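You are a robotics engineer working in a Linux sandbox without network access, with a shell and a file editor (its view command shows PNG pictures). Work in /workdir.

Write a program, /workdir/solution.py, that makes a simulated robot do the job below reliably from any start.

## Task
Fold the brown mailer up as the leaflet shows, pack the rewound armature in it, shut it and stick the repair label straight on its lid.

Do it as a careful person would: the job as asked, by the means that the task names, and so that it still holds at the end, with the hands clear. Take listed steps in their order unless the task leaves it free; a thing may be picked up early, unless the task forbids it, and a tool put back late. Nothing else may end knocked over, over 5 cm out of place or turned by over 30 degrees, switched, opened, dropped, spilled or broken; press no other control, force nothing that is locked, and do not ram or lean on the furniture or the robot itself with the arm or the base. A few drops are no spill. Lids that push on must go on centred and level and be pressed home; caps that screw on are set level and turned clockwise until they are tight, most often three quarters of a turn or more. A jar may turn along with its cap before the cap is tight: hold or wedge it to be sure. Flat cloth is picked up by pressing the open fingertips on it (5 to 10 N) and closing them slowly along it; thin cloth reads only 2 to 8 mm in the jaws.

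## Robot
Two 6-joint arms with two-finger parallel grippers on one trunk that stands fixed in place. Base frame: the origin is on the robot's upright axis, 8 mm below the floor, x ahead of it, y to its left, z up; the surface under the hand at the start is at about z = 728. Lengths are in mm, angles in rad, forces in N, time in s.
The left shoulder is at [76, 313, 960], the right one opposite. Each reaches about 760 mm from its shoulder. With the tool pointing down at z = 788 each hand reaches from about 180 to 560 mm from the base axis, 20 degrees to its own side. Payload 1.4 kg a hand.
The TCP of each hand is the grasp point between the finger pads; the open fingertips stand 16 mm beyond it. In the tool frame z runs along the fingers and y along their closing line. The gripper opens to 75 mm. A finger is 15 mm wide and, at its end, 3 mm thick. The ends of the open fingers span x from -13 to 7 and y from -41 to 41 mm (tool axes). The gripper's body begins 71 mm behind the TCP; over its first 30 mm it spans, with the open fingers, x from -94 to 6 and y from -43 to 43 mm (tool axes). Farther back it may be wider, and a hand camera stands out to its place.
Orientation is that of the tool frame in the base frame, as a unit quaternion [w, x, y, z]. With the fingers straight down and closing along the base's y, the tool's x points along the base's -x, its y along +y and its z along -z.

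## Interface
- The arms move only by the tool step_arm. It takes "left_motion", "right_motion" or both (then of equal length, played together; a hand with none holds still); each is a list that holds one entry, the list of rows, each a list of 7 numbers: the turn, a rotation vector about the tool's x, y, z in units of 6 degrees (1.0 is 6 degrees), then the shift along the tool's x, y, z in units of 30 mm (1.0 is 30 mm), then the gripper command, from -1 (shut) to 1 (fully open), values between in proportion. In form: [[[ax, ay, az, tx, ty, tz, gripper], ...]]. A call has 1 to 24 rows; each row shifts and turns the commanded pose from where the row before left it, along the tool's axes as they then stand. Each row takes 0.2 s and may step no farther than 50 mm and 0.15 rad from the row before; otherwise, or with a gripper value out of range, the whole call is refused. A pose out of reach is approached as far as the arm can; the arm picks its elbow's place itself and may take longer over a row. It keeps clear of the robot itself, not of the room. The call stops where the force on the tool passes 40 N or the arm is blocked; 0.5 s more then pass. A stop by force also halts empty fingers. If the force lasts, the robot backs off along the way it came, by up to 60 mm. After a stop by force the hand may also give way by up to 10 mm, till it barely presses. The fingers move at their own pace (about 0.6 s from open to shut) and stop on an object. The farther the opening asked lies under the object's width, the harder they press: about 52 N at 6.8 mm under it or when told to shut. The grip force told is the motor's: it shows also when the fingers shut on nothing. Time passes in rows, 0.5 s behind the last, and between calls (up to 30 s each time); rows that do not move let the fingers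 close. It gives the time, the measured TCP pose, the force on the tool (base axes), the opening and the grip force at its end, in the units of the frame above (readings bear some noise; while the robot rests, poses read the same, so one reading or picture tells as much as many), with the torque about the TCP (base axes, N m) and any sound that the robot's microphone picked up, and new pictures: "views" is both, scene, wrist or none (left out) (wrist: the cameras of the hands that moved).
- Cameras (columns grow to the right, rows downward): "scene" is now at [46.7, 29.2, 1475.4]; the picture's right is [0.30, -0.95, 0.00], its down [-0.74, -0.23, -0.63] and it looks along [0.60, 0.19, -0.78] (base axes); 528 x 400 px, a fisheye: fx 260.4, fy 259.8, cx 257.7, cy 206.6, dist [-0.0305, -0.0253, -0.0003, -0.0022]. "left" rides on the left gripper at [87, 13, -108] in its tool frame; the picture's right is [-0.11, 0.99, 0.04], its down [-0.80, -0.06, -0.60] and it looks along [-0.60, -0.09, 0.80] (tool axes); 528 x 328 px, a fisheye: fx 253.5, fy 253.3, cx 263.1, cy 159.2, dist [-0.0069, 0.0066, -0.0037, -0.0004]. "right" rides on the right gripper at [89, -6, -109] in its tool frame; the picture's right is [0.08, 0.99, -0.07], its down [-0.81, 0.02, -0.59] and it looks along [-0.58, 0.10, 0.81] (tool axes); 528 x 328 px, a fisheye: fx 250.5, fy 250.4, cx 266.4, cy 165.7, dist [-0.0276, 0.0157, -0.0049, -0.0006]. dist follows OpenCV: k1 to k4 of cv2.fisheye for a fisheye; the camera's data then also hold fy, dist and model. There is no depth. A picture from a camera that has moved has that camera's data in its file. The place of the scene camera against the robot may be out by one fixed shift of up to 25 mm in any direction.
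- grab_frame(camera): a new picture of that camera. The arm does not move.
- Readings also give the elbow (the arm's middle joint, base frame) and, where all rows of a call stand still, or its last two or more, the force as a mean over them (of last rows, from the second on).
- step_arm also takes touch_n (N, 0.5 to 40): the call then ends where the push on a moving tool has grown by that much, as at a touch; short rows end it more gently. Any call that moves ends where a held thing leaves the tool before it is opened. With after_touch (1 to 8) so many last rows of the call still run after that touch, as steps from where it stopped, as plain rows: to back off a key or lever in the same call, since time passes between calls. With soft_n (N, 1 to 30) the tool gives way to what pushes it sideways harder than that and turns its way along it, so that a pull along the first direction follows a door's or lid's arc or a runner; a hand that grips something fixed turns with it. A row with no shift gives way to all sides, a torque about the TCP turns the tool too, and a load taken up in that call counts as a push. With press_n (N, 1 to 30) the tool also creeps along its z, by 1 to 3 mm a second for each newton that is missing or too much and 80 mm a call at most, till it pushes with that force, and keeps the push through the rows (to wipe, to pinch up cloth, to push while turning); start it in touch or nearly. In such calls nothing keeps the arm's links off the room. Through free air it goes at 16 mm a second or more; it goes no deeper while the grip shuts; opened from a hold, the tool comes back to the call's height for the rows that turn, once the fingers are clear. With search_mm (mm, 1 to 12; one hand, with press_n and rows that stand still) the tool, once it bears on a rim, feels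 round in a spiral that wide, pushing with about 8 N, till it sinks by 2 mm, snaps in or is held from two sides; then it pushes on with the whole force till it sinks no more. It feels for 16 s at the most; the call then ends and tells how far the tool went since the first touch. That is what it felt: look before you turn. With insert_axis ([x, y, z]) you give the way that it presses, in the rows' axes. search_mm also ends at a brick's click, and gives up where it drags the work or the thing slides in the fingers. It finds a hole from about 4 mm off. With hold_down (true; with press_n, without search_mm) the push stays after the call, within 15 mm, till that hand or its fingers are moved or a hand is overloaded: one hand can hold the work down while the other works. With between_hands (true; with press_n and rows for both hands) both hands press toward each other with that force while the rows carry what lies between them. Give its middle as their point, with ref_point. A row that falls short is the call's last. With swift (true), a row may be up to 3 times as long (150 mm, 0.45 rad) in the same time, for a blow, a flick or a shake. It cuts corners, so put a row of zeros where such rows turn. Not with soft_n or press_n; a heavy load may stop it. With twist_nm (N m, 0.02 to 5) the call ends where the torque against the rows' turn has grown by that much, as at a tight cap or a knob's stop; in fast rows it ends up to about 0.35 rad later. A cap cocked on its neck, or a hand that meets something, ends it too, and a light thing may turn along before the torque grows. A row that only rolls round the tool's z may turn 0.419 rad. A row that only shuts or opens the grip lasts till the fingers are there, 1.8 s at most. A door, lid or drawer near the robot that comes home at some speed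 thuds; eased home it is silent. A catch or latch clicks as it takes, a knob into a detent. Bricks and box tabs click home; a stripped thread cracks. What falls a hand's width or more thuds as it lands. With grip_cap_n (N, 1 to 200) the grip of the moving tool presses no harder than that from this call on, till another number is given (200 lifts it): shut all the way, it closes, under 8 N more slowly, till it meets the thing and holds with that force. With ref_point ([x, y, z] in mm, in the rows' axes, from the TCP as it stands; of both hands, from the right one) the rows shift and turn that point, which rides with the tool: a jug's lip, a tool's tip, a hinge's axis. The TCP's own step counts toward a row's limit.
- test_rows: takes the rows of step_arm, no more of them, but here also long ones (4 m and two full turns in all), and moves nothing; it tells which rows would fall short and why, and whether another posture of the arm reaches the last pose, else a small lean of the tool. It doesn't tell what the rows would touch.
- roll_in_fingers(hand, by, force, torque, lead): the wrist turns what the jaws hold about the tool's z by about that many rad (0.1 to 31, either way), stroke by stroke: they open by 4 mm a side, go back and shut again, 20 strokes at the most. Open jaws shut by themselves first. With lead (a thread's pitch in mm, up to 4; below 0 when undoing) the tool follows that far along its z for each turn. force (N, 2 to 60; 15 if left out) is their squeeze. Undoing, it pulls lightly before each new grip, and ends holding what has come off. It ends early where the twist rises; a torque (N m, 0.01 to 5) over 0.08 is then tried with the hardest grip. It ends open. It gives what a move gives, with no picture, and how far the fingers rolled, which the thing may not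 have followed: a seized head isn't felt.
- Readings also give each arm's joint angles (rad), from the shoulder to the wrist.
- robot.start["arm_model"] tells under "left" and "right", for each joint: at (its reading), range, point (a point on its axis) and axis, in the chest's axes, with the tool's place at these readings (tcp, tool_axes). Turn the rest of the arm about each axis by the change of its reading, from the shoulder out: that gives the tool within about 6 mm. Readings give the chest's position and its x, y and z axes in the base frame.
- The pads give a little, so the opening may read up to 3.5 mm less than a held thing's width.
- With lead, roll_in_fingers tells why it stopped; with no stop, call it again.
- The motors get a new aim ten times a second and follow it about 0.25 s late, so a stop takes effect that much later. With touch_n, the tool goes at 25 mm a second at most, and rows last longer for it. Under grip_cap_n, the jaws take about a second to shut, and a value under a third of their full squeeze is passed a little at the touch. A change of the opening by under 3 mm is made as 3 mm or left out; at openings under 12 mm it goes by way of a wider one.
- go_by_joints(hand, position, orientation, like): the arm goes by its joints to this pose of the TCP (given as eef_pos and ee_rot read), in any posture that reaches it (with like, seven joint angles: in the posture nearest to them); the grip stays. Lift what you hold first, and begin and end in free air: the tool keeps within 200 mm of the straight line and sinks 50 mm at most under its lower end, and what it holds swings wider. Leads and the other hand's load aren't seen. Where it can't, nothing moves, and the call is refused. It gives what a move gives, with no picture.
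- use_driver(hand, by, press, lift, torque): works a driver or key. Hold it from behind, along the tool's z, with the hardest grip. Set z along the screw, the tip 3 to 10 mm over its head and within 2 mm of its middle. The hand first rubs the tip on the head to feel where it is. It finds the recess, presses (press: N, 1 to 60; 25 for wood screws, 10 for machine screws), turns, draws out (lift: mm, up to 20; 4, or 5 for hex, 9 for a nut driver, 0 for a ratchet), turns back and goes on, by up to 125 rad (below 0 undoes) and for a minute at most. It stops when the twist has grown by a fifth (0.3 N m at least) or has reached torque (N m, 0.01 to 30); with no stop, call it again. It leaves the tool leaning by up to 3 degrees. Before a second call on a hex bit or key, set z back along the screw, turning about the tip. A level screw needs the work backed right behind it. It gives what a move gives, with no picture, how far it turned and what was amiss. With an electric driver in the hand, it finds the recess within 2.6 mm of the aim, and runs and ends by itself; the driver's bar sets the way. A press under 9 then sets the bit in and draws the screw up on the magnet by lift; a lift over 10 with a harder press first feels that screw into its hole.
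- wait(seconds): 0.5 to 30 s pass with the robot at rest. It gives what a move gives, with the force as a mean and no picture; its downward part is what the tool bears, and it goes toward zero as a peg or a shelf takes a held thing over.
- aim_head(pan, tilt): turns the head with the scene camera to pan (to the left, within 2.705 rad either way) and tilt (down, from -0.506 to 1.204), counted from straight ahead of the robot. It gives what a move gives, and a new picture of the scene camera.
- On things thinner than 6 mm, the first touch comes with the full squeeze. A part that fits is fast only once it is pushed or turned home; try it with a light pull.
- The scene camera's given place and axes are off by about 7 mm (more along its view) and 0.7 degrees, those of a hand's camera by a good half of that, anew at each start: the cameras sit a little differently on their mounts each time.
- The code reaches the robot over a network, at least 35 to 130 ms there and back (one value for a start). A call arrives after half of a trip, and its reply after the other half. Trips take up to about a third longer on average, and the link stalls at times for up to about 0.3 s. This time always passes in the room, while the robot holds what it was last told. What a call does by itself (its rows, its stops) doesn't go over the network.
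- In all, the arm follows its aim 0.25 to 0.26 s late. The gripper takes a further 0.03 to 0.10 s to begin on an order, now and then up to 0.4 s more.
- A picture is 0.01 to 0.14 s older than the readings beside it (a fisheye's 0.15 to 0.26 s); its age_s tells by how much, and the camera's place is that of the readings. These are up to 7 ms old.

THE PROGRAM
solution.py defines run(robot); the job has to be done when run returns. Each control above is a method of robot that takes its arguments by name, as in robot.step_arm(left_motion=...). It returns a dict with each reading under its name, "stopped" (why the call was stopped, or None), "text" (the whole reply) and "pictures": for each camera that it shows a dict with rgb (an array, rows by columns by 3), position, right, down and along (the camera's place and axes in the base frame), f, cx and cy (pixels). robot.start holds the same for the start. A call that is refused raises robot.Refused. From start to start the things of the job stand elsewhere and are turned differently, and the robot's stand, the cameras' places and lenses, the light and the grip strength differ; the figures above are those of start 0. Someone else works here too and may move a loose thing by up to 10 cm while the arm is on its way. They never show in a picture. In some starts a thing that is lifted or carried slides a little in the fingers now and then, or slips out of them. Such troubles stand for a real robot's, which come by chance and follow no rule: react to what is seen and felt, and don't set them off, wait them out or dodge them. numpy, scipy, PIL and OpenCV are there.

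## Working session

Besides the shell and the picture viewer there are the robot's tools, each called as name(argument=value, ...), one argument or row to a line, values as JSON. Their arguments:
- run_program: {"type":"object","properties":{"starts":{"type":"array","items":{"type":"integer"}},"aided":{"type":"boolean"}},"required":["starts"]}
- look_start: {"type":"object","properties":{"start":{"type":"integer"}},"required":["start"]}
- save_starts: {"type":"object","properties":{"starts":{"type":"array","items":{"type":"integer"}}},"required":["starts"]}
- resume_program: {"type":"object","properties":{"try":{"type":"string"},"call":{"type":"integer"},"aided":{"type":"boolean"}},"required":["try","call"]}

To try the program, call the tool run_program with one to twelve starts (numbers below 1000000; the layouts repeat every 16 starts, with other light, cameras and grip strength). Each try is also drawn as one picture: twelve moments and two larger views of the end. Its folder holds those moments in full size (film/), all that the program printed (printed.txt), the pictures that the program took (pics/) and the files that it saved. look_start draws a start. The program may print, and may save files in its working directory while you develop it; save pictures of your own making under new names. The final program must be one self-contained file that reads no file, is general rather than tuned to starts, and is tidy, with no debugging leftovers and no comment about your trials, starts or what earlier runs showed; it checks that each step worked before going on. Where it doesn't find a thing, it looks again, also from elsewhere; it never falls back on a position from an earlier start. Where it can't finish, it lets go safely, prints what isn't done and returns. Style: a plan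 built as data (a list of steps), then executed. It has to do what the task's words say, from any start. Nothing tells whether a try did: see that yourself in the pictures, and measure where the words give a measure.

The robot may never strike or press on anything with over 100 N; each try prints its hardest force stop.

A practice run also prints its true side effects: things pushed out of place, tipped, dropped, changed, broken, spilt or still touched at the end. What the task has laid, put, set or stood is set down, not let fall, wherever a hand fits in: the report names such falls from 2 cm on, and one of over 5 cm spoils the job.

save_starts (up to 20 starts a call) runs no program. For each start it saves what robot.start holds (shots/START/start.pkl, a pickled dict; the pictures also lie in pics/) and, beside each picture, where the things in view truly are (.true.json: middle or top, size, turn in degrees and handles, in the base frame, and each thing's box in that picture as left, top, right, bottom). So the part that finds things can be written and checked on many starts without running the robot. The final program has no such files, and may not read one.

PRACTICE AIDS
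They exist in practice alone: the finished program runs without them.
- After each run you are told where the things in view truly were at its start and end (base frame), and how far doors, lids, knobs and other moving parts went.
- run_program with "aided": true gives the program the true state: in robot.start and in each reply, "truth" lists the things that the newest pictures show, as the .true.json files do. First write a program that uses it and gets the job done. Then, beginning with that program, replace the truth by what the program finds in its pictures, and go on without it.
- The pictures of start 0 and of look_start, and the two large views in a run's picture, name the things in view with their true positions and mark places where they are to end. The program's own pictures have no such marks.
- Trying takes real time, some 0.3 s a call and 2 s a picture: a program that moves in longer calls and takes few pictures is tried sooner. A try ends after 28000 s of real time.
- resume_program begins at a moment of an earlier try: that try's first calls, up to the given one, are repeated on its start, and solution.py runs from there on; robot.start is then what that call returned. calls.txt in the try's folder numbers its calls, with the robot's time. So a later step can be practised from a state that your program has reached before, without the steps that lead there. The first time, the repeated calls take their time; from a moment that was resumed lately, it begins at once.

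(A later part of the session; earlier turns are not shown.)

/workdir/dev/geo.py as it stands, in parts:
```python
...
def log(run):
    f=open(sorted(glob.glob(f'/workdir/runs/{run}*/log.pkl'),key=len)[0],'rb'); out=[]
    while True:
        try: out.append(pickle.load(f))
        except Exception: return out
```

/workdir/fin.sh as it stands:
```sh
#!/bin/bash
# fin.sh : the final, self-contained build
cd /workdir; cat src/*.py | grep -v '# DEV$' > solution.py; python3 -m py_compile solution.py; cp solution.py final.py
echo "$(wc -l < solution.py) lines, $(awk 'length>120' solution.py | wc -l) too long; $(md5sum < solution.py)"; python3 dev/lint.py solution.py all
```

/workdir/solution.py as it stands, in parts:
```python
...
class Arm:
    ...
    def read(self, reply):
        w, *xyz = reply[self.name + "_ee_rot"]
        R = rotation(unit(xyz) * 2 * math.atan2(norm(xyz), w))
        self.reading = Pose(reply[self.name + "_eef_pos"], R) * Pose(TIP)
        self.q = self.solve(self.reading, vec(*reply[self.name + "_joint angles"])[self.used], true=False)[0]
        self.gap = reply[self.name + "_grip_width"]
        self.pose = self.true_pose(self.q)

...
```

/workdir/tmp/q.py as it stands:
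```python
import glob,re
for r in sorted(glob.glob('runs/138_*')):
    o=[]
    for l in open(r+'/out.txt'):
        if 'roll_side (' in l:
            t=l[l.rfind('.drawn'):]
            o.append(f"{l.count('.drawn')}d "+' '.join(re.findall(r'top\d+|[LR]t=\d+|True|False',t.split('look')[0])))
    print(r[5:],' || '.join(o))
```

```bash
cd /workdir && ./sum.sh; sed -i "s#glob.glob('runs/12\[67\]_\*')+glob.glob('runs/13\[27\]_\*')#glob.glob('runs/138_*')#" tmp/q.py; python3 tmp/q.py
```

```text
== 138_start79 last 629:20 slides 0 FB 85/86 86/65 ears 102/86/95/94 draws 2 94/94 wings 91/94/45 lid 89/90 ARM [-1.8 6.9 20.5 LAB [0.2 1.3 -1.5] -1.2   NEAR roll_side:r10 STOP (right hand): the held thing left 549, 'latch_side')]  STOP (left hand): the held thing left t549, 'latch_side')] 
== 138_start80 last 620:20 slides 0 FB 85/86 85/71 ears 102/87/101/92 draws 2 94/94 wings 92/91/42 lid 92/88 ARM [-0.2 7.7 21.5 LAB [0.4 -0.5 -0.5] -0.7   STOP (left hand): the held thing left t551, 'latch_side')] 
== 138_start92 last 654:20 slides 0 FB 86/84 87/64 ears 100/91/96/93 draws 2 95/94 wings 92/92/43 lid 92/88 ARM [0. 7.9 21.5 LAB [1.9 -2.6 -0.5] -0.3   NEAR roll_side:r2
== 138_start1011 last 618:20 slides 0 FB 86/86 86/66 ears 100/88/98/91 draws 3 95/94 wings 90/91/43 lid 92/88 ARM [-1.8 6.8 20.5 LAB [0.3 0.1 -0.5] -0.3  
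== 138_start1012 last 612:20 slides 0 FB 85/87 86/71 ears 102/88/99/89 draws 2 95/94 wings 92/91/42 lid 90/89 ARM [-0.6 7.1 21.5 LAB [2.6 1.4 -0.5] -1.1  {'label feeder': (545, 4)} STOP (right hand): the held thing left 549, 'latch_side')] 
== 138_start1018 last 629:20 slides 0 FB 85/86 86/70 ears 102/84/97/88 draws 2 94/94 wings 93/93/45 lid 92/88 ARM [1.3 7.7 21.5 LAB [-0. 2.4 -0.5] -0.5  LEANT354 LEANT358  STOP (left hand): the held thing left t551, 'latch_side')] 
138_start1011 2d Rt=81 top93 Rt=94 top90 True || 1d Lt=82 top92 Lt=89 top89 Lt=95 True
138_start1012 1d Rt=81 top94 Rt=95 top88 True || 1d Lt=81 top93 Lt=95 top91 True
138_start1018 1d Rt=82 top94 Rt=88 top91 Rt=94 True || 1d Lt=81 top93 Lt=92 top89 True
138_start79 1d Rt=80 top97 Rt=95 top89 True || 1d Lt=81 top91 Lt=95 True
138_start80 1d Rt=83 top95 top88 Rt=94 True || 1d Lt=82 top93 Lt=90 top88 Lt=95 True
138_start92 1d Rt=82 top94 Rt=88 top88 Rt=94 True || 1d Lt=81 top92 Lt=86 top91 Lt=95 True
```

```bash
cd /workdir && python3 - <<'EOF'
import sys,re; sys.path.insert(0,'dev')
from geo import log
L=log('138_start1018')
for i in (354,358): print(re.findall(r'.*leant.*',L[i][2]['text']))
EOF
grep "12:roll_side" runs/138_start1018/out.txt | cut -c1-500; ./fin.sh && cp solution.py keep/final_139.py && rm -rf keep/src_139 && cp -r src keep/src_139; grep -nE "DEV|note\(|peek\(|truth|open\(|pickle" solution.py | head -3
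```

```text
['the left forearm leant on something, up to 7 N']
['the left forearm leant on something, up to 5 N']
 look err -0,2,0 tuck=-11(0) |  .tilt err 2,-1,-1 tilt 7 B=91 tuck=-5 |  .scooped err 4,-1,-1 Li=9 Lo=27 Lt=10 |  .rolled err 5,-1,-1 Lbe=90 Lfe=93 Li=59 Lo=90 Lt=98 | STOPPED row 3 (left hand): the held thing left the tool; the commanded pose is now [(1588, 'roll_side'), (1551, 'latch_side')] |  .open err 3,1,-1 Lfe=89 Li=107 Lt=73 |  .drawn err 1,5,-4 Li=100 Lt=81 |  .top93 err 2,1,-2 Li=87 Lt=92 |  .top89 err 2,1,-2 | True |  look err 1,2,1 tuck=-11(0) | UNR latch_side:1554l(10, 0, 'plate') #
2180 lines, 0 too long; 17472db2f110094adea3c0841de668e6  -
```

run_program(
  starts=[1020,1021,1022,1023,1024,1025,1026,1027,1028,1029],
  aided=false,
)

```text
start 1020: the program ran to its end; ended at 913 s after 515 calls; force stops 0; side effects: none; picture: runs/139_start1020/film.png
truly, at the start (base frame, mm): brown mailer middle [457.0, 78.0, 725.0], turned 133.0 degrees; rewound armature middle [487.0, 368.0, 742.0], turned -130.0 degrees; brown mailer inside top [454.0, 75.0, 727.0], turned 133.0 degrees; repair label middle [509.0, -291.0, 799.0], turned -107.0 degrees; label feeder middle [556.0, -306.0, 761.0], turned -107.0 degrees; brown mailer right inner wall middle [326.0, 219.0, 725.0], turned to -0.0 degrees (shut 90.0, open 0.0); brown mailer right wall top middle [347.0, 196.0, 725.0], turned to -0.0 degrees (shut 90.0, open 0.0); salvaged wire skein middle [644.0, 682.0, 732.0], turned -90.0 degrees; brown mailer right front ear middle [433.0, 213.0, 725.0], turned to -0.0 degrees (shut 90.0, open 0.0); brown mailer right outer wall middle [370.0, 172.0, 725.0], turned to -0.0 degrees (shut 90.0, open 0.0); brown mailer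 left lid wing middle [420.0, -104.0, 725.0], turned to 0.0 degrees (shut 90.0, open 0.0)
truly, at the end (base frame, mm): repair label middle [419.0, 64.0, 784.0], turned -85.0 degrees; brown mailer left wall top middle [406.0, 183.0, 784.0], turned to 94.7 degrees (shut 90.0, open 0.0); brown mailer left outer wall middle [406.0, 186.0, 755.0], turned to 89.6 degrees (shut 90.0, open 0.0); brown mailer left lid wing middle [409.0, 174.0, 761.0], turned to 91.3 degrees (shut 90.0, open 0.0); brown mailer left inner wall middle [406.0, 179.0, 755.0], turned to 84.6 degrees (shut 90.0, open 0.0); brown mailer left back ear middle [432.0, 185.0, 753.0], turned to 89.4 degrees (shut 90.0, open 0.0); label feeder middle [555.0, -307.0, 761.0], turned -106.0 degrees; brown mailer lid middle [415.0, 88.0, 782.0], turned to 91.5 degrees (shut 90.0, open 0.0); brown mailer front wall middle [368.0, 84.0, 755.0], turned to 89.1 degrees (shut 90.0, open 0.0); brown mailer back wall middle [460.0, 92.0, 755.0], turned to 91.3 degrees (shut 90.0, open 0.0); brown mailer right wall top middle [424.0, -7.0, 784.0], turned to 94.2 degrees (shut 90.0, open 0.0); brown mailer right outer wall middle [424.0, -10.0, 755.0], turned to 89.6 degrees (shut 90.0, open 0.0); brown mailer right inner wall middle [423.0, -3.0, 755.0], turned to 85.1 degrees (shut 90.0, open 0.0)
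truly, parts that move: brown mailer right inner wall turns from 90 (shut) to 0 (open) degrees: -0 at the start, -0 to 110.5 on the way, 85.1 at the end; brown mailer right wall top turns from 90 (shut) to 0 (open) degrees: -0 at the start, -0 to 98.5 on the way, 94.2 at the end; brown mailer right front ear turns from 90 (shut) to 0 (open) degrees: -0 at the start, -22.6 to 166.1 on the way, 89.4 at the end; brown mailer right outer wall turns from 90 (shut) to 0 (open) degrees: -0 at the start, -0 to 90.4 on the way, 89.6 at the end; brown mailer left lid wing turns from 90 (shut) to 0 (open) degrees: 0 at the start, -0.5 to 172 on the way, 91.3 at the end; brown mailer right back ear turns from 90 (shut) to 0 (open) degrees: 0 at the start, -9.8 to 158.5 on the way, 89.4 at the end; brown mailer back wall turns from 90 (shut) to 0 (open) degrees: -0 at the start, -0 to 140.9 on the way, 91.3 at the end; brown mailer front wall turns from 90 (shut) to 0 (open) degrees: 0 at the start, 0 to 146.3 on the way, 89.1 at the end
The armature is packed, and the mailer is shut and labelled.

start 1021: the program ran to its end; ended at 879 s after 520 calls; force stops 0; side effects: none; picture: runs/139_start1021/film.png
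truly, at the start (base frame, mm): brown mailer middle [517.0, 95.0, 718.0], turned 148.0 degrees; rewound armature middle [639.0, 310.0, 734.0], turned -92.0 degrees; brown mailer inside top [515.0, 91.0, 719.0], turned 148.0 degrees; repair label middle [467.0, -336.0, 792.0], turned -75.0 degrees; label feeder middle [515.0, -323.0, 754.0], turned -75.0 degrees; brown mailer right inner wall middle [354.0, 198.0, 718.0], turned to -0.0 degrees (shut 90.0, open 0.0); brown mailer right wall top middle [381.0, 181.0, 718.0], turned to -0.0 degrees (shut 90.0, open 0.0); brown mailer right front ear middle [460.0, 219.0, 718.0], turned to -0.0 degrees (shut 90.0, open 0.0)
truly, at the end (base frame, mm): brown mailer middle [385.0, 47.0, 718.0], turned -72.0 degrees; repair label middle [392.0, 27.0, 776.0], turned -72.0 degrees; brown mailer left wall top middle [356.0, 138.0, 776.0], turned to 93.8 degrees (shut 90.0, open 0.0); brown mailer left outer wall middle [355.0, 141.0, 747.0], turned to 89.6 degrees (shut 90.0, open 0.0); brown mailer left lid wing middle [360.0, 130.0, 753.0], turned to 92.1 degrees (shut 90.0, open 0.0); brown mailer left inner wall middle [357.0, 134.0, 748.0], turned to 85.5 degrees (shut 90.0, open 0.0); label feeder middle [515.0, -323.0, 754.0], turned -74.0 degrees; brown mailer lid middle [385.0, 47.0, 775.0], turned to 91.5 degrees (shut 90.0, open 0.0); brown mailer back wall middle [429.0, 61.0, 747.0], turned to 91.3 degrees (shut 90.0, open 0.0); brown mailer front wall middle [340.0, 33.0, 747.0], turned to 89.1 degrees (shut 90.0, open 0.0); brown mailer right wall top middle [414.0, -43.0, 776.0], turned to 93.9 degrees (shut 90.0, open 0.0); brown mailer right outer wall middle [415.0, -47.0, 747.0], turned to 89.6 degrees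 (shut 90.0, open 0.0); brown mailer right inner wall middle [413.0, -40.0, 748.0], turned to 85.4 degrees (shut 90.0, open 0.0)
truly, parts that move: brown mailer right inner wall turns from 90 (shut) to 0 (open) degrees: -0 at the start, -0 to 110.1 on the way, 85.4 at the end; brown mailer right wall top turns from 90 (shut) to 0 (open) degrees: -0 at the start, -0 to 97.8 on the way, 93.9 at the end; brown mailer right front ear turns from 90 (shut) to 0 (open) degrees: -0 at the start, -20.4 to 172 on the way, 89.8 at the end; brown mailer right outer wall turns from 90 (shut) to 0 (open) degrees: -0 at the start, -0.1 to 90.4 on the way, 89.6 at the end; brown mailer back wall turns from 90 (shut) to 0 (open) degrees: -0 at the start, -0 to 145.3 on the way, 91.3 at the end; brown mailer front wall turns from 90 (shut) to 0 (open) degrees: 0 at the start, 0 to 145.5 on the way, 89.1 at the end; brown mailer right back ear turns from 90 (shut) to 0 (open) degrees: 0 at the start, -21 to 153.5 on the way, 89.4 at the end; brown mailer lid turns from 90 (shut) to 0 (open) degrees: -0 at the start, -1.2 to 91.5 on the way, 91.5 at the end
The armature is packed, and the mailer is shut and labelled.

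start 1022: the program ran to its end; ended at 915 s after 522 calls; force stops 0; side effects: none; picture: runs/139_start1022/film.png
truly, at the start (base frame, mm): brown mailer middle [454.0, -110.0, 723.0], turned -113.0 degrees; rewound armature middle [402.0, 292.0, 740.0], turned -100.0 degrees; brown mailer inside top [458.0, -111.0, 725.0], turned -113.0 degrees; repair label middle [488.0, -410.0, 797.0], turned -98.0 degrees; brown mailer right front ear middle [340.0, -186.0, 723.0], turned to -0.0 degrees (shut 90.0, open 0.0); brown mailer right outer wall middle [403.0, -227.0, 723.0], turned to -0.0 degrees (shut 90.0, open 0.0); brown mailer right wall top middle [390.0, -257.0, 723.0], turned to -0.0 degrees (shut 90.0, open 0.0); brown mailer right inner wall middle [378.0, -287.0, 723.0], turned to -0.0 degrees (shut 90.0, open 0.0); brown mailer front wall middle [385.0, -80.0, 723.0], turned to 0.0 degrees (shut 90.0, open 0.0); brown mailer left front ear middle [432.0, 25.0, 723.0], turned to -0.0 degrees (shut 90.0, open 0.0); brown mailer right back ear middle [477.0, -245.0, 723.0], turned to 0.0 degrees (shut 90.0, open 0.0); brown mailer back wall middle [524.0, -140.0, 723.0], turned to -0.0 degrees (shut 90.0, open 0.0); brown mailer left outer wall middle [505.0, 8.0, 723.0], turned to -0.0 degrees (shut 90.0, open 0.0); brown mailer left wall top middle [519.0, 38.0, 723.0], turned to -0.0 degrees (shut 90.0, open 0.0); brown mailer left inner wall middle [531.0, 67.0, 723.0], turned to -0.0 degrees (shut 90.0, open 0.0); brown mailer right lid wing middle [549.0, -269.0, 723.0], turned to 0.0 degrees (shut 90.0, open 0.0)
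truly, at the end (base frame, mm): repair label middle [396.0, 22.0, 782.0], turned -78.0 degrees; brown mailer left wall top middle [370.0, 136.0, 782.0], turned to 93.2 degrees (shut 90.0, open 0.0); brown mailer left outer wall middle [369.0, 140.0, 753.0], turned to 89.5 degrees (shut 90.0, open 0.0); brown mailer left lid wing middle [373.0, 129.0, 759.0], turned to 90.7 degrees (shut 90.0, open 0.0); brown mailer left inner wall middle [371.0, 133.0, 753.0], turned to 86.1 degrees (shut 90.0, open 0.0); label feeder middle [537.0, -417.0, 759.0], turned -98.0 degrees; brown mailer lid middle [390.0, 43.0, 780.0], turned to 91.5 degrees (shut 90.0, open 0.0); brown mailer back wall middle [435.0, 53.0, 753.0], turned to 91.3 degrees (shut 90.0, open 0.0); brown mailer front wall middle [344.0, 33.0, 752.0], turned to 89.1 degrees (shut 90.0, open 0.0); brown mailer right wall top middle [410.0, -50.0, 782.0], turned to 93.3 degrees (shut 90.0, open 0.0); brown mailer right outer wall middle [411.0, -53.0, 753.0], turned to 89.5 degrees (shut 90.0, open 0.0); brown mailer right inner wall middle [410.0, -46.0, 753.0], turned to 86.0 degrees (shut 90.0, open 0.0)
truly, parts that move: brown mailer right front ear turns from 90 (shut) to 0 (open) degrees: -0 at the start, -17.8 to 171.5 on the way, 89.4 at the end; brown mailer right outer wall turns from 90 (shut) to 0 (open) degrees: -0 at the start, -0 to 90.4 on the way, 89.5 at the end; brown mailer right wall top turns from 90 (shut) to 0 (open) degrees: -0 at the start, -0 to 93.7 on the way, 93.3 at the end; brown mailer right inner wall turns from 90 (shut) to 0 (open) degrees: -0 at the start, -0 to 111.9 on the way, 86 at the end; brown mailer front wall turns from 90 (shut) to 0 (open) degrees: 0 at the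 start, 0 to 144.5 on the way, 89.1 at the end; brown mailer left front ear turns from 90 (shut) to 0 (open) degrees: -0 at the start, -17.8 to 170.1 on the way, 89.9 at the end; brown mailer right back ear turns from 90 (shut) to 0 (open) degrees: 0 at the start, -18.1 to 152.4 on the way, 89.4 at the end; brown mailer back wall turns from 90 (shut) to 0 (open) degrees: -0 at the start, -0.1 to 144.2 on the way, 91.3 at the end
The armature is packed, and the mailer is shut and labelled.

start 1023: the program ran to its end; ended at 1003 s after 556 calls; force stops 0; side effects: none; picture: runs/139_start1023/film.png
truly, at the start (base frame, mm): brown mailer middle [441.0, 135.0, 712.0], turned -78.0 degrees; rewound armature middle [536.0, 441.0, 728.0], turned 164.0 degrees; brown mailer inside top [445.0, 136.0, 713.0], turned -78.0 degrees; repair label middle [502.0, -206.0, 786.0], turned -64.0 degrees; label feeder middle [547.0, -184.0, 748.0], turned -64.0 degrees; brown mailer left inner wall middle [402.0, 323.0, 712.0], turned to -0.0 degrees (shut 90.0, open 0.0); brown mailer left wall top middle [408.0, 292.0, 712.0], turned to -0.0 degrees (shut 90.0, open 0.0); brown mailer left front ear middle [345.0, 232.0, 712.0], turned to -0.0 degrees (shut 90.0, open 0.0); brown mailer left outer wall middle [415.0, 260.0, 712.0], turned to -0.0 degrees (shut 90.0, open 0.0)
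truly, at the end (base frame, mm): brown mailer middle [410.0, 165.0, 712.0], turned -61.0 degrees; repair label middle [422.0, 146.0, 770.0], turned -62.0 degrees; brown mailer left wall top middle [364.0, 248.0, 770.0], turned to 93.7 degrees (shut 90.0, open 0.0); brown mailer left outer wall middle [362.0, 251.0, 741.0], turned to 89.6 degrees (shut 90.0, open 0.0); brown mailer left lid wing middle [370.0, 241.0, 747.0], turned to 93.2 degrees (shut 90.0, open 0.0); brown mailer left inner wall middle [366.0, 245.0, 742.0], turned to 85.6 degrees (shut 90.0, open 0.0); brown mailer lid middle [410.0, 165.0, 769.0], turned to 91.5 degrees (shut 90.0, open 0.0); brown mailer back wall middle [450.0, 187.0, 741.0], turned to 91.3 degrees (shut 90.0, open 0.0); brown mailer front wall middle [369.0, 142.0, 741.0], turned to 89.1 degrees (shut 90.0, open 0.0); brown mailer right wall top middle [456.0, 82.0, 771.0], turned to 92.0 degrees (shut 90.0, open 0.0); label feeder middle [547.0, -185.0, 748.0], turned -63.0 degrees; brown mailer right inner wall middle [454.0, 85.0, 742.0], turned to 87.3 degrees (shut 90.0, open 0.0); brown mailer right outer wall middle [458.0, 79.0, 741.0], turned to 89.5 degrees (shut 90.0, open 0.0)
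truly, parts that move: brown mailer left inner wall turns from 90 (shut) to 0 (open) degrees: -0 at the start, -0 to 105.9 on the way, 85.6 at the end; brown mailer left wall top turns from 90 (shut) to 0 (open) degrees: -0 at the start, -0 to 98.3 on the way, 93.7 at the end; brown mailer left front ear turns from 90 (shut) to 0 (open) degrees: -0 at the start, -14.5 to 170.1 on the way, 89.4 at the end; brown mailer left outer wall turns from 90 (shut) to 0 (open) degrees: -0 at the start, -0 to 90.4 on the way, 89.6 at the end; brown mailer left back ear turns from 90 (shut) to 0 (open) degrees: 0 at the start, -21.7 to 140.7 on the way, 89.4 at the end; brown mailer front wall turns from 90 (shut) to 0 (open) degrees: 0 at the start, -0.1 to 143.3 on the way, 89.1 at the end; brown mailer back wall turns from 90 (shut) to 0 (open) degrees: -0 at the start, -0 to 145.7 on the way, 91.3 at the end; brown mailer right front ear turns from 90 (shut) to 0 (open) degrees: -0 at the start, -14.5 to 166.1 on the way, 89.4 at the end
shut the lid: the lid did not stay shut
The armature is packed, and the mailer is shut and labelled.

start 1024: the program ran to its end; ended at 887 s after 497 calls; force stops 0; side effects: none; picture: runs/139_start1024/film.png
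truly, at the start (base frame, mm): brown mailer middle [391.0, 82.0, 729.0], turned 83.0 degrees; rewound armature middle [510.0, 301.0, 746.0], turned -170.0 degrees; brown mailer inside top [387.0, 83.0, 731.0], turned 83.0 degrees; repair label middle [393.0, -305.0, 803.0], turned -73.0 degrees; brown mailer left inner wall middle [366.0, -109.0, 729.0], turned to -0.0 degrees (shut 90.0, open 0.0); brown mailer left wall top middle [370.0, -77.0, 729.0], turned to -0.0 degrees (shut 90.0, open 0.0); brown mailer left outer wall middle [374.0, -44.0, 729.0], turned to -0.0 degrees (shut 90.0, open 0.0); brown mailer left back ear middle [302.0, -22.0, 729.0], turned to 0.0 degrees (shut 90.0, open 0.0); brown mailer left lid wing middle [228.0, -6.0, 729.0], turned to 0.0 degrees (shut 90.0, open 0.0); brown mailer left front ear middle [450.0, -41.0, 729.0], turned to -0.0 degrees (shut 90.0, open 0.0); label feeder middle [441.0, -290.0, 765.0], turned -73.0 degrees; brown mailer back wall middle [315.0, 92.0, 729.0], turned to -0.0 degrees (shut 90.0, open 0.0); brown mailer lid middle [241.0, 102.0, 729.0], turned to -0.0 degrees (shut 90.0, open 0.0); brown mailer front wall middle [466.0, 73.0, 729.0], turned to -0.0 degrees (shut 90.0, open 0.0); brown mailer right inner wall middle [415.0, 274.0, 729.0], turned to -0.0 degrees (shut 90.0, open 0.0); brown mailer right lid wing middle [256.0, 209.0, 729.0], turned to 0.0 degrees (shut 90.0, open 0.0)
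truly, at the end (base frame, mm): brown mailer middle [402.0, 108.0, 729.0], turned -61.0 degrees; repair label middle [412.0, 91.0, 788.0], turned -61.0 degrees; brown mailer left wall top middle [356.0, 191.0, 788.0], turned to 93.9 degrees (shut 90.0, open 0.0); label feeder middle [440.0, -292.0, 765.0], turned -72.0 degrees; brown mailer left back ear middle [378.0, 204.0, 757.0], turned to 89.4 degrees (shut 90.0, open 0.0); brown mailer left outer wall middle [354.0, 194.0, 759.0], turned to 89.6 degrees (shut 90.0, open 0.0); brown mailer left lid wing middle [361.0, 184.0, 765.0], turned to 91.4 degrees (shut 90.0, open 0.0); brown mailer left inner wall middle [358.0, 188.0, 759.0], turned to 85.3 degrees (shut 90.0, open 0.0); brown mailer lid middle [402.0, 108.0, 786.0], turned to 91.5 degrees (shut 90.0, open 0.0); brown mailer back wall middle [442.0, 130.0, 759.0], turned to 91.3 degrees (shut 90.0, open 0.0); brown mailer tuck flap middle [364.0, 87.0, 758.0], turned to 88.1 degrees (shut 90.0, open 0.0); brown mailer front wall middle [361.0, 85.0, 759.0], turned to 89.1 degrees (shut 90.0, open 0.0); brown mailer right wall top middle [448.0, 25.0, 788.0], turned to 92.2 degrees (shut 90.0, open 0.0); brown mailer right inner wall middle [446.0, 28.0, 759.0], turned to 87.1 degrees (shut 90.0, open 0.0); brown mailer right outer wall middle [450.0, 22.0, 759.0], turned to 89.6 degrees (shut 90.0, open 0.0); winding wire reel middle [641.0, -589.0, 765.0], turned -173.0 degrees
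truly, parts that move: brown mailer left inner wall turns from 90 (shut) to 0 (open) degrees: -0 at the start, -1.4 to 111.3 on the way, 85.3 at the end; brown mailer left wall top turns from 90 (shut) to 0 (open) degrees: -0 at the start, -1.4 to 98.6 on the way, 93.9 at the end; brown mailer left outer wall turns from 90 (shut) to 0 (open) degrees: -0 at the start, -0 to 90.4 on the way, 89.6 at the end; brown mailer left back ear turns from 90 (shut) to 0 (open) degrees: 0 at the start, -21.9 to 147.6 on the way, 89.4 at the end; brown mailer left lid wing turns from 90 (shut) to 0 (open) degrees: 0 at the start, -0.2 to 172 on the way, 91.4 at the end; brown mailer left front ear turns from 90 (shut) to 0 (open) degrees: -0 at the start, -17.4 to 167.1 on the way, 89.5 at the end; brown mailer back wall turns from 90 (shut) to 0 (open) degrees: -0 at the start, -0 to 145.6 on the way, 91.3 at the end; brown mailer lid turns from 90 (shut) to 0 (open) degrees: -0 at the start, -1.7 to 91.5 on the way, 91.5 at the end
The armature is packed, and the mailer is shut and labelled.

start 1025: the program ran to its end; ended at 864 s after 501 calls; force stops 0; side effects: none; picture: runs/139_start1025/film.png
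truly, at the start (base frame, mm): brown mailer middle [443.0, 69.0, 726.0], turned -62.0 degrees; rewound armature middle [551.0, 354.0, 742.0], turned 0.0 degrees; brown mailer inside top [447.0, 71.0, 727.0], turned -62.0 degrees; repair label middle [325.0, -393.0, 800.0], turned -102.0 degrees; brown mailer front wall middle [377.0, 33.0, 726.0], turned to 0.0 degrees (shut 90.0, open 0.0); brown mailer right front ear middle [433.0, -67.0, 726.0], turned to -0.0 degrees (shut 90.0, open 0.0); brown mailer left inner wall middle [352.0, 239.0, 726.0], turned to -0.0 degrees (shut 90.0, open 0.0); brown mailer left front ear middle [323.0, 135.0, 726.0], turned to -0.0 degrees (shut 90.0, open 0.0); brown mailer right outer wall middle [504.0, -43.0, 726.0], turned to -0.0 degrees (shut 90.0, open 0.0); brown mailer right wall top middle [520.0, -72.0, 726.0], turned to -0.0 degrees (shut 90.0, open 0.0); brown mailer left wall top middle [367.0, 211.0, 726.0], turned to -0.0 degrees (shut 90.0, open 0.0); brown mailer right inner wall middle [535.0, -100.0, 726.0], turned to -0.0 degrees (shut 90.0, open 0.0); brown mailer left outer wall middle [382.0, 182.0, 726.0], turned to -0.0 degrees (shut 90.0, open 0.0); brown mailer left back ear middle [454.0, 206.0, 726.0], turned to 0.0 degrees (shut 90.0, open 0.0); label feeder middle [374.0, -403.0, 762.0], turned -102.0 degrees; brown mailer left lid wing middle [524.0, 236.0, 726.0], turned to 0.0 degrees (shut 90.0, open 0.0)
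truly, at the end (base frame, mm): brown mailer middle [409.0, 48.0, 725.0], turned -71.0 degrees; repair label middle [417.0, 27.0, 784.0], turned -70.0 degrees; label feeder middle [374.0, -403.0, 762.0], turned -102.0 degrees; brown mailer left wall top middle [377.0, 137.0, 785.0], turned to 88.6 degrees (shut 90.0, open 0.0); brown mailer left outer wall middle [376.0, 141.0, 755.0], turned to 89.5 degrees (shut 90.0, open 0.0); brown mailer left inner wall middle [378.0, 134.0, 756.0], turned to 90.7 degrees (shut 90.0, open 0.0); brown mailer left lid wing middle [382.0, 129.0, 761.0], turned to 92.4 degrees (shut 90.0, open 0.0); brown mailer lid middle [409.0, 48.0, 782.0], turned to 91.5 degrees (shut 90.0, open 0.0); brown mailer back wall middle [452.0, 63.0, 755.0], turned to 91.3 degrees (shut 90.0, open 0.0); brown mailer front wall middle [364.0, 32.0, 755.0], turned to 89.1 degrees (shut 90.0, open 0.0); brown mailer right wall top middle [440.0, -42.0, 784.0], turned to 92.7 degrees (shut 90.0, open 0.0); brown mailer right outer wall middle [441.0, -45.0, 755.0], turned to 89.6 degrees (shut 90.0, open 0.0); brown mailer right inner wall middle [439.0, -39.0, 756.0], turned to 86.6 degrees (shut 90.0, open 0.0)
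truly, parts that move: brown mailer front wall turns from 90 (shut) to 0 (open) degrees: 0 at the start, 0 to 144.2 on the way, 89.1 at the end; brown mailer right front ear turns from 90 (shut) to 0 (open) degrees: -0 at the start, -17.2 to 169.5 on the way, 89.4 at the end; brown mailer left inner wall turns from 90 (shut) to 0 (open) degrees: -0 at the start, -1.5 to 110 on the way, 90.7 at the end; brown mailer left front ear turns from 90 (shut) to 0 (open) degrees: -0 at the start, -17.2 to 165.3 on the way, 89.4 at the end; brown mailer right outer wall turns from 90 (shut) to 0 (open) degrees: -0 at the start, -0.1 to 90.4 on the way, 89.6 at the end; brown mailer right wall top turns from 90 (shut) to 0 (open) degrees: -0 at the start, -0 to 97.2 on the way, 92.7 at the end; brown mailer left wall top turns from 90 (shut) to 0 (open) degrees: -0 at the start, -1.5 to 98.8 on the way, 88.6 at the end; brown mailer right inner wall turns from 90 (shut) to 0 (open) degrees: -0 at the start, -0 to 109.4 on the way, 86.6 at the end
The armature is packed, and the mailer is shut and labelled.

start 1026: the program ran to its end; ended at 879 s after 506 calls; force stops 0; side effects: none; picture: runs/139_start1026/film.png
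truly, at the start (base frame, mm): brown mailer middle [406.0, 101.0, 727.0], turned -117.0 degrees; rewound armature middle [595.0, 276.0, 743.0], turned 64.0 degrees; brown mailer inside top [410.0, 99.0, 728.0], turned -117.0 degrees; repair label middle [546.0, -177.0, 801.0], turned -86.0 degrees; brown mailer left front ear middle [392.0, 237.0, 727.0], turned to -0.0 degrees (shut 90.0, open 0.0); brown mailer left inner wall middle [494.0, 272.0, 727.0], turned to -0.0 degrees (shut 90.0, open 0.0); brown mailer left wall top middle [480.0, 244.0, 727.0], turned to -0.0 degrees (shut 90.0, open 0.0); brown mailer left outer wall middle [465.0, 215.0, 727.0], turned to -0.0 degrees (shut 90.0, open 0.0); brown mailer right inner wall middle [318.0, -71.0, 727.0], turned to -0.0 degrees (shut 90.0, open 0.0); brown mailer front wall middle [339.0, 135.0, 727.0], turned to 0.0 degrees (shut 90.0, open 0.0)
truly, at the end (base frame, mm): brown mailer middle [406.0, 191.0, 727.0], turned -87.0 degrees; repair label middle [411.0, 171.0, 786.0], turned -87.0 degrees; brown mailer left wall top middle [401.0, 286.0, 786.0], turned to 94.7 degrees (shut 90.0, open 0.0); brown mailer left lid wing middle [403.0, 277.0, 762.0], turned to 92.5 degrees (shut 90.0, open 0.0); brown mailer left outer wall middle [400.0, 290.0, 757.0], turned to 89.6 degrees (shut 90.0, open 0.0); brown mailer left inner wall middle [401.0, 283.0, 757.0], turned to 84.6 degrees (shut 90.0, open 0.0); brown mailer lid middle [406.0, 191.0, 784.0], turned to 91.5 degrees (shut 90.0, open 0.0); brown mailer front wall middle [359.0, 189.0, 756.0], turned to 89.1 degrees (shut 90.0, open 0.0); brown mailer back wall middle [452.0, 194.0, 756.0], turned to 91.3 degrees (shut 90.0, open 0.0);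 brown mailer right wall top middle [411.0, 96.0, 786.0], turned to 94.0 degrees (shut 90.0, open 0.0); brown mailer right inner wall middle [411.0, 100.0, 757.0], turned to 85.3 degrees (shut 90.0, open 0.0); brown mailer right outer wall middle [411.0, 93.0, 757.0], turned to 89.6 degrees (shut 90.0, open 0.0); label feeder middle [596.0, -173.0, 763.0], turned -86.0 degrees
truly, parts that move: brown mailer left front ear turns from 90 (shut) to 0 (open) degrees: -0 at the start, -14.4 to 170.7 on the way, 89.4 at the end; brown mailer left inner wall turns from 90 (shut) to 0 (open) degrees: -0 at the start, -1.5 to 111.1 on the way, 84.6 at the end; brown mailer left wall top turns from 90 (shut) to 0 (open) degrees: -0 at the start, -1.6 to 98.3 on the way, 94.7 at the end; brown mailer left outer wall turns from 90 (shut) to 0 (open) degrees: -0 at the start, -0.1 to 90.4 on the way, 89.6 at the end; brown mailer right inner wall turns from 90 (shut) to 0 (open) degrees: -0 at the start, -0 to 110.8 on the way, 85.3 at the end; brown mailer front wall turns from 90 (shut) to 0 (open) degrees: 0 at the start, 0 to 143.3 on the way, 89.1 at the end; brown mailer back wall turns from 90 (shut) to 0 (open) degrees: -0 at the start, -0 to 144 on the way, 91.3 at the end; brown mailer left back ear turns from 90 (shut) to 0 (open) degrees: 0 at the start, -17.4 to 147.6 on the way, 89.4 at the end
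The armature is packed, and the mailer is shut and labelled.

start 1027: the program ran to its end; ended at 874 s after 517 calls; force stops 0; side effects: none; picture: runs/139_start1027/film.png
truly, at the start (base frame, mm): brown mailer middle [380.0, 21.0, 729.0], turned 110.0 degrees; rewound armature middle [446.0, 263.0, 746.0], turned 77.0 degrees; brown mailer inside top [377.0, 19.0, 731.0], turned 110.0 degrees; repair label middle [336.0, -315.0, 803.0], turned -94.0 degrees; brown mailer left lid wing middle [277.0, -133.0, 729.0], turned to 0.0 degrees (shut 90.0, open 0.0); brown mailer left back ear middle [350.0, -113.0, 729.0], turned to 0.0 degrees (shut 90.0, open 0.0); brown mailer lid middle [239.0, -31.0, 729.0], turned to -0.0 degrees (shut 90.0, open 0.0); brown mailer left outer wall middle [425.0, -99.0, 729.0], turned to -0.0 degrees (shut 90.0, open 0.0); brown mailer left wall top middle [436.0, -130.0, 729.0], turned to -0.0 degrees (shut 90.0, open 0.0); brown mailer back wall middle [309.0, -6.0, 729.0], turned to -0.0 degrees (shut 90.0, open 0.0); brown mailer left inner wall middle [447.0, -160.0, 729.0], turned to -0.0 degrees (shut 90.0, open 0.0); label feeder middle [386.0, -318.0, 765.0], turned -94.0 degrees; brown mailer tuck flap middle [173.0, -56.0, 729.0], turned to -0.0 degrees (shut 90.0, open 0.0); brown mailer right outer wall middle [336.0, 141.0, 729.0], turned to -0.0 degrees (shut 90.0, open 0.0); brown mailer right wall top middle [325.0, 172.0, 729.0], turned to -0.0 degrees (shut 90.0, open 0.0); brown mailer right back ear middle [271.0, 103.0, 729.0], turned to 0.0 degrees (shut 90.0, open 0.0)
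truly, at the end (base frame, mm): repair label middle [401.0, 70.0, 788.0], turned -87.0 degrees; label feeder middle [385.0, -318.0, 765.0], turned -95.0 degrees; brown mailer left wall top middle [388.0, 184.0, 788.0], turned to 89.2 degrees (shut 90.0, open 0.0); brown mailer left outer wall middle [388.0, 187.0, 759.0], turned to 89.5 degrees (shut 90.0, open 0.0); brown mailer left lid wing middle [391.0, 175.0, 765.0], turned to 91.1 degrees (shut 90.0, open 0.0); brown mailer left inner wall middle [389.0, 180.0, 760.0], turned to 90.1 degrees (shut 90.0, open 0.0); brown mailer lid middle [395.0, 89.0, 786.0], turned to 91.5 degrees (shut 90.0, open 0.0); brown mailer front wall middle [348.0, 85.0, 758.0], turned to 89.1 degrees (shut 90.0, open 0.0); brown mailer back wall middle [441.0, 92.0, 759.0], turned to 91.3 degrees (shut 90.0, open 0.0); brown mailer right wall top middle [401.0, -6.0, 788.0], turned to 93.3 degrees (shut 90.0, open 0.0); brown mailer right outer wall middle [402.0, -10.0, 759.0], turned to 89.5 degrees (shut 90.0, open 0.0); brown mailer right inner wall middle [401.0, -2.0, 759.0], turned to 86.0 degrees (shut 90.0, open 0.0); leaflet middle [693.0, 132.0, 860.0], turned -77.0 degrees
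truly, parts that move: brown mailer left lid wing turns from 90 (shut) to 0 (open) degrees: 0 at the start, -1.3 to 172 on the way, 91.1 at the end; brown mailer left back ear turns from 90 (shut) to 0 (open) degrees: 0 at the start, -21 to 151.5 on the way, 89.4 at the end; brown mailer lid turns from 90 (shut) to 0 (open) degrees: -0 at the start, -1.7 to 91.5 on the way, 91.5 at the end; brown mailer left outer wall turns from 90 (shut) to 0 (open) degrees: -0 at the start, -0 to 90.4 on the way, 89.5 at the end; brown mailer left wall top turns from 90 (shut) to 0 (open) degrees: -0 at the start, -1.2 to 98.3 on the way, 89.2 at the end; brown mailer back wall turns from 90 (shut) to 0 (open) degrees: -0 at the start, -0 to 145.4 on the way, 91.3 at the end; brown mailer left inner wall turns from 90 (shut) to 0 (open) degrees: -0 at the start, -1 to 102.7 on the way, 90.1 at the end; brown mailer tuck flap turns from 90 (shut) to 0 (open) degrees: -0 at the start, -1.3 to 128.1 on the way, 88.1 at the end
The armature is packed, and the mailer is shut and labelled.

start 1028: the program ran to its end; ended at 823 s after 471 calls; force stops 0; side effects: none; picture: runs/139_start1028/film.png
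truly, at the start (base frame, mm): brown mailer middle [442.0, 21.0, 715.0], turned -55.0 degrees; rewound armature middle [352.0, 258.0, 732.0], turned 174.0 degrees; brown mailer inside top [446.0, 23.0, 717.0], turned -55.0 degrees; repair label middle [428.0, -301.0, 789.0], turned -109.0 degrees; brown mailer left front ear middle [315.0, 71.0, 715.0], turned to -0.0 degrees (shut 90.0, open 0.0); brown mailer left wall top middle [349.0, 152.0, 715.0], turned to -0.0 degrees (shut 90.0, open 0.0); brown mailer left outer wall middle [368.0, 125.0, 715.0], turned to -0.0 degrees (shut 90.0, open 0.0); brown mailer left inner wall middle [331.0, 178.0, 715.0], turned to -0.0 degrees (shut 90.0, open 0.0); brown mailer left back ear middle [436.0, 158.0, 715.0], turned to 0.0 degrees (shut 90.0, open 0.0); brown mailer front wall middle [381.0, -23.0, 715.0], turned to 0.0 degrees (shut 90.0, open 0.0); brown mailer right front ear middle [449.0, -116.0, 715.0], turned to -0.0 degrees (shut 90.0, open 0.0); brown mailer back wall middle [505.0, 65.0, 715.0], turned to -0.0 degrees (shut 90.0, open 0.0); brown mailer left lid wing middle [502.0, 196.0, 715.0], turned to 0.0 degrees (shut 90.0, open 0.0); brown mailer right outer wall middle [517.0, -83.0, 715.0], turned to -0.0 degrees (shut 90.0, open 0.0); label feeder middle [475.0, -317.0, 751.0], turned -109.0 degrees; brown mailer lid middle [565.0, 108.0, 715.0], turned to -0.0 degrees (shut 90.0, open 0.0)
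truly, at the end (base frame, mm): brown mailer middle [400.0, 94.0, 715.0], turned -88.0 degrees; repair label middle [404.0, 73.0, 774.0], turned -89.0 degrees; brown mailer left wall top middle [396.0, 189.0, 774.0], turned to 94.7 degrees (shut 90.0, open 0.0); label feeder middle [472.0, -318.0, 751.0], turned -107.0 degrees; brown mailer left outer wall middle [396.0, 192.0, 745.0], turned to 89.6 degrees (shut 90.0, open 0.0); brown mailer left lid wing middle [398.0, 180.0, 751.0], turned to 92.1 degrees (shut 90.0, open 0.0); brown mailer left inner wall middle [396.0, 185.0, 745.0], turned to 84.6 degrees (shut 90.0, open 0.0); brown mailer lid middle [400.0, 94.0, 772.0], turned to 91.5 degrees (shut 90.0, open 0.0); brown mailer front wall middle [353.0, 92.0, 744.0], turned to 89.1 degrees (shut 90.0, open 0.0); brown mailer back wall middle [445.0, 95.0, 745.0], turned to 91.3 degrees (shut 90.0, open 0.0); brown mailer right wall top middle [403.0, -1.0, 774.0], turned to 93.9 degrees (shut 90.0, open 0.0); brown mailer right inner wall middle [403.0, 2.0, 745.0], turned to 85.4 degrees (shut 90.0, open 0.0); brown mailer right outer wall middle [403.0, -5.0, 745.0], turned to 89.5 degrees (shut 90.0, open 0.0)
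truly, parts that move: brown mailer left front ear turns from 90 (shut) to 0 (open) degrees: -0 at the start, -15.8 to 171.8 on the way, 89.4 at the end; brown mailer left wall top turns from 90 (shut) to 0 (open) degrees: -0 at the start, -0 to 98.7 on the way, 94.7 at the end; brown mailer left outer wall turns from 90 (shut) to 0 (open) degrees: -0 at the start, -0 to 90.4 on the way, 89.6 at the end; brown mailer left inner wall turns from 90 (shut) to 0 (open) degrees: -0 at the start, -0 to 106.8 on the way, 84.6 at the end; brown mailer left back ear turns from 90 (shut) to 0 (open) degrees: 0 at the start, -22.6 to 146.2 on the way, 89.4 at the end; brown mailer front wall turns from 90 (shut) to 0 (open) degrees: 0 at the start, 0 to 143.8 on the way, 89.1 at the end; brown mailer right front ear turns from 90 (shut) to 0 (open) degrees: -0 at the start, -15.8 to 165.9 on the way, 89.4 at the end; brown mailer back wall turns from 90 (shut) to 0 (open) degrees: -0 at the start, -0 to 146 on the way, 91.3 at the end
The armature is packed, and the mailer is shut and labelled.

start 1029: the program ran to its end; ended at 916 s after 515 calls; force stops 0; side effects: none; picture: runs/139_start1029/film.png
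truly, at the start (base frame, mm): brown mailer middle [292.0, -140.0, 723.0], turned 114.0 degrees; rewound armature middle [335.0, 195.0, 740.0], turned 60.0 degrees; brown mailer inside top [289.0, -142.0, 725.0], turned 114.0 degrees; repair label middle [468.0, -492.0, 797.0], turned -56.0 degrees; brown mailer right wall top middle [228.0, 7.0, 723.0], turned to -0.0 degrees (shut 90.0, open 0.0); brown mailer right outer wall middle [241.0, -23.0, 723.0], turned to -0.0 degrees (shut 90.0, open 0.0); brown mailer right inner wall middle [215.0, 36.0, 723.0], turned to 0.0 degrees (shut 90.0, open 0.0); brown mailer right front ear middle [314.0, -5.0, 723.0], turned to -0.0 degrees (shut 90.0, open 0.0); brown mailer right back ear middle [178.0, -65.0, 723.0], turned to 0.0 degrees (shut 90.0, open 0.0); brown mailer front wall middle [362.0, -110.0, 723.0], turned to -0.0 degrees (shut 90.0, open 0.0); brown mailer back wall middle [223.0, -171.0, 723.0], turned to -0.0 degrees (shut 90.0, open 0.0); brown mailer lid middle [154.0, -201.0, 723.0], turned to -0.0 degrees (shut 90.0, open 0.0); brown mailer left front ear middle [407.0, -216.0, 723.0], turned to -0.0 degrees (shut 90.0, open 0.0); brown mailer left outer wall middle [344.0, -258.0, 723.0], turned to -0.0 degrees (shut 90.0, open 0.0); brown mailer left back ear middle [270.0, -276.0, 723.0], turned to 0.0 degrees (shut 90.0, open 0.0); label feeder middle [510.0, -464.0, 759.0], turned -56.0 degrees
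truly, at the end (base frame, mm): repair label middle [401.0, 25.0, 782.0], turned -72.0 degrees; brown mailer left wall top middle [362.0, 135.0, 782.0], turned to 93.9 degrees (shut 90.0, open 0.0); brown mailer left outer wall middle [361.0, 138.0, 753.0], turned to 89.6 degrees (shut 90.0, open 0.0); brown mailer left lid wing middle [367.0, 127.0, 759.0], turned to 91.4 degrees (shut 90.0, open 0.0); brown mailer left inner wall middle [363.0, 131.0, 753.0], turned to 85.4 degrees (shut 90.0, open 0.0); label feeder middle [510.0, -464.0, 759.0], turned -56.0 degrees; brown mailer lid middle [392.0, 45.0, 780.0], turned to 91.5 degrees (shut 90.0, open 0.0); brown mailer back wall middle [436.0, 59.0, 753.0], turned to 91.3 degrees (shut 90.0, open 0.0); brown mailer front wall middle [348.0, 30.0, 753.0], turned to 89.1 degrees (shut 90.0, open 0.0); brown mailer right wall top middle [422.0, -46.0, 782.0], turned to 93.3 degrees (shut 90.0, open 0.0); brown mailer right outer wall middle [423.0, -49.0, 753.0], turned to 89.6 degrees (shut 90.0, open 0.0); brown mailer right inner wall middle [421.0, -42.0, 753.0], turned to 86.0 degrees (shut 90.0, open 0.0); leaflet middle [716.0, -171.0, 855.0], turned -93.0 degrees
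truly, parts that move: brown mailer right wall top turns from 90 (shut) to 0 (open) degrees: -0 at the start, -0 to 96.7 on the way, 93.3 at the end; brown mailer right outer wall turns from 90 (shut) to 0 (open) degrees: -0 at the start, -0.5 to 90.4 on the way, 89.6 at the end; brown mailer right inner wall turns from 90 (shut) to 0 (open) degrees: 0 at the start, 0 to 111.3 on the way, 86 at the end; brown mailer right front ear turns from 90 (shut) to 0 (open) degrees: -0 at the start, -15.4 to 169.1 on the way, 89.4 at the end; brown mailer right back ear turns from 90 (shut) to 0 (open) degrees: 0 at the start, -22.1 to 150.3 on the way, 89.4 at the end; brown mailer front wall turns from 90 (shut) to 0 (open) degrees: -0 at the start, -0 to 143.7 on the way, 89.1 at the end; brown mailer back wall turns from 90 (shut) to 0 (open) degrees: -0 at the start, -0 to 145.8 on the way, 91.3 at the end; brown mailer lid turns from 90 (shut) to 0 (open) degrees: -0 at the start, -1.6 to 91.5 on the way, 91.5 at the end
The armature is packed, and the mailer is shut and labelled.
```

```bash
cd /workdir && md5sum solution.py keep/final_139.py && wc -l solution.py && python -c "import ast,sys; ast.parse(open('solution.py').read()); print('ok')" && grep -nE "open\(|pickle|imwrite|truth|DEV|TODO|debug" solution.py | head; ls runs | grep '^139' ; cat runs/139_start1023/printed.txt | tail -40
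```

```text
17472db2f110094adea3c0841de668e6  solution.py
17472db2f110094adea3c0841de668e6  keep/final_139.py
2180 solution.py
ok
139_start1020
139_start1021
139_start1022
139_start1023
139_start1024
139_start1025
139_start1026
139_start1027
139_start1028
139_start1029
shut the lid: the lid did not stay shut
The armature is packed, and the mailer is shut and labelled.
```

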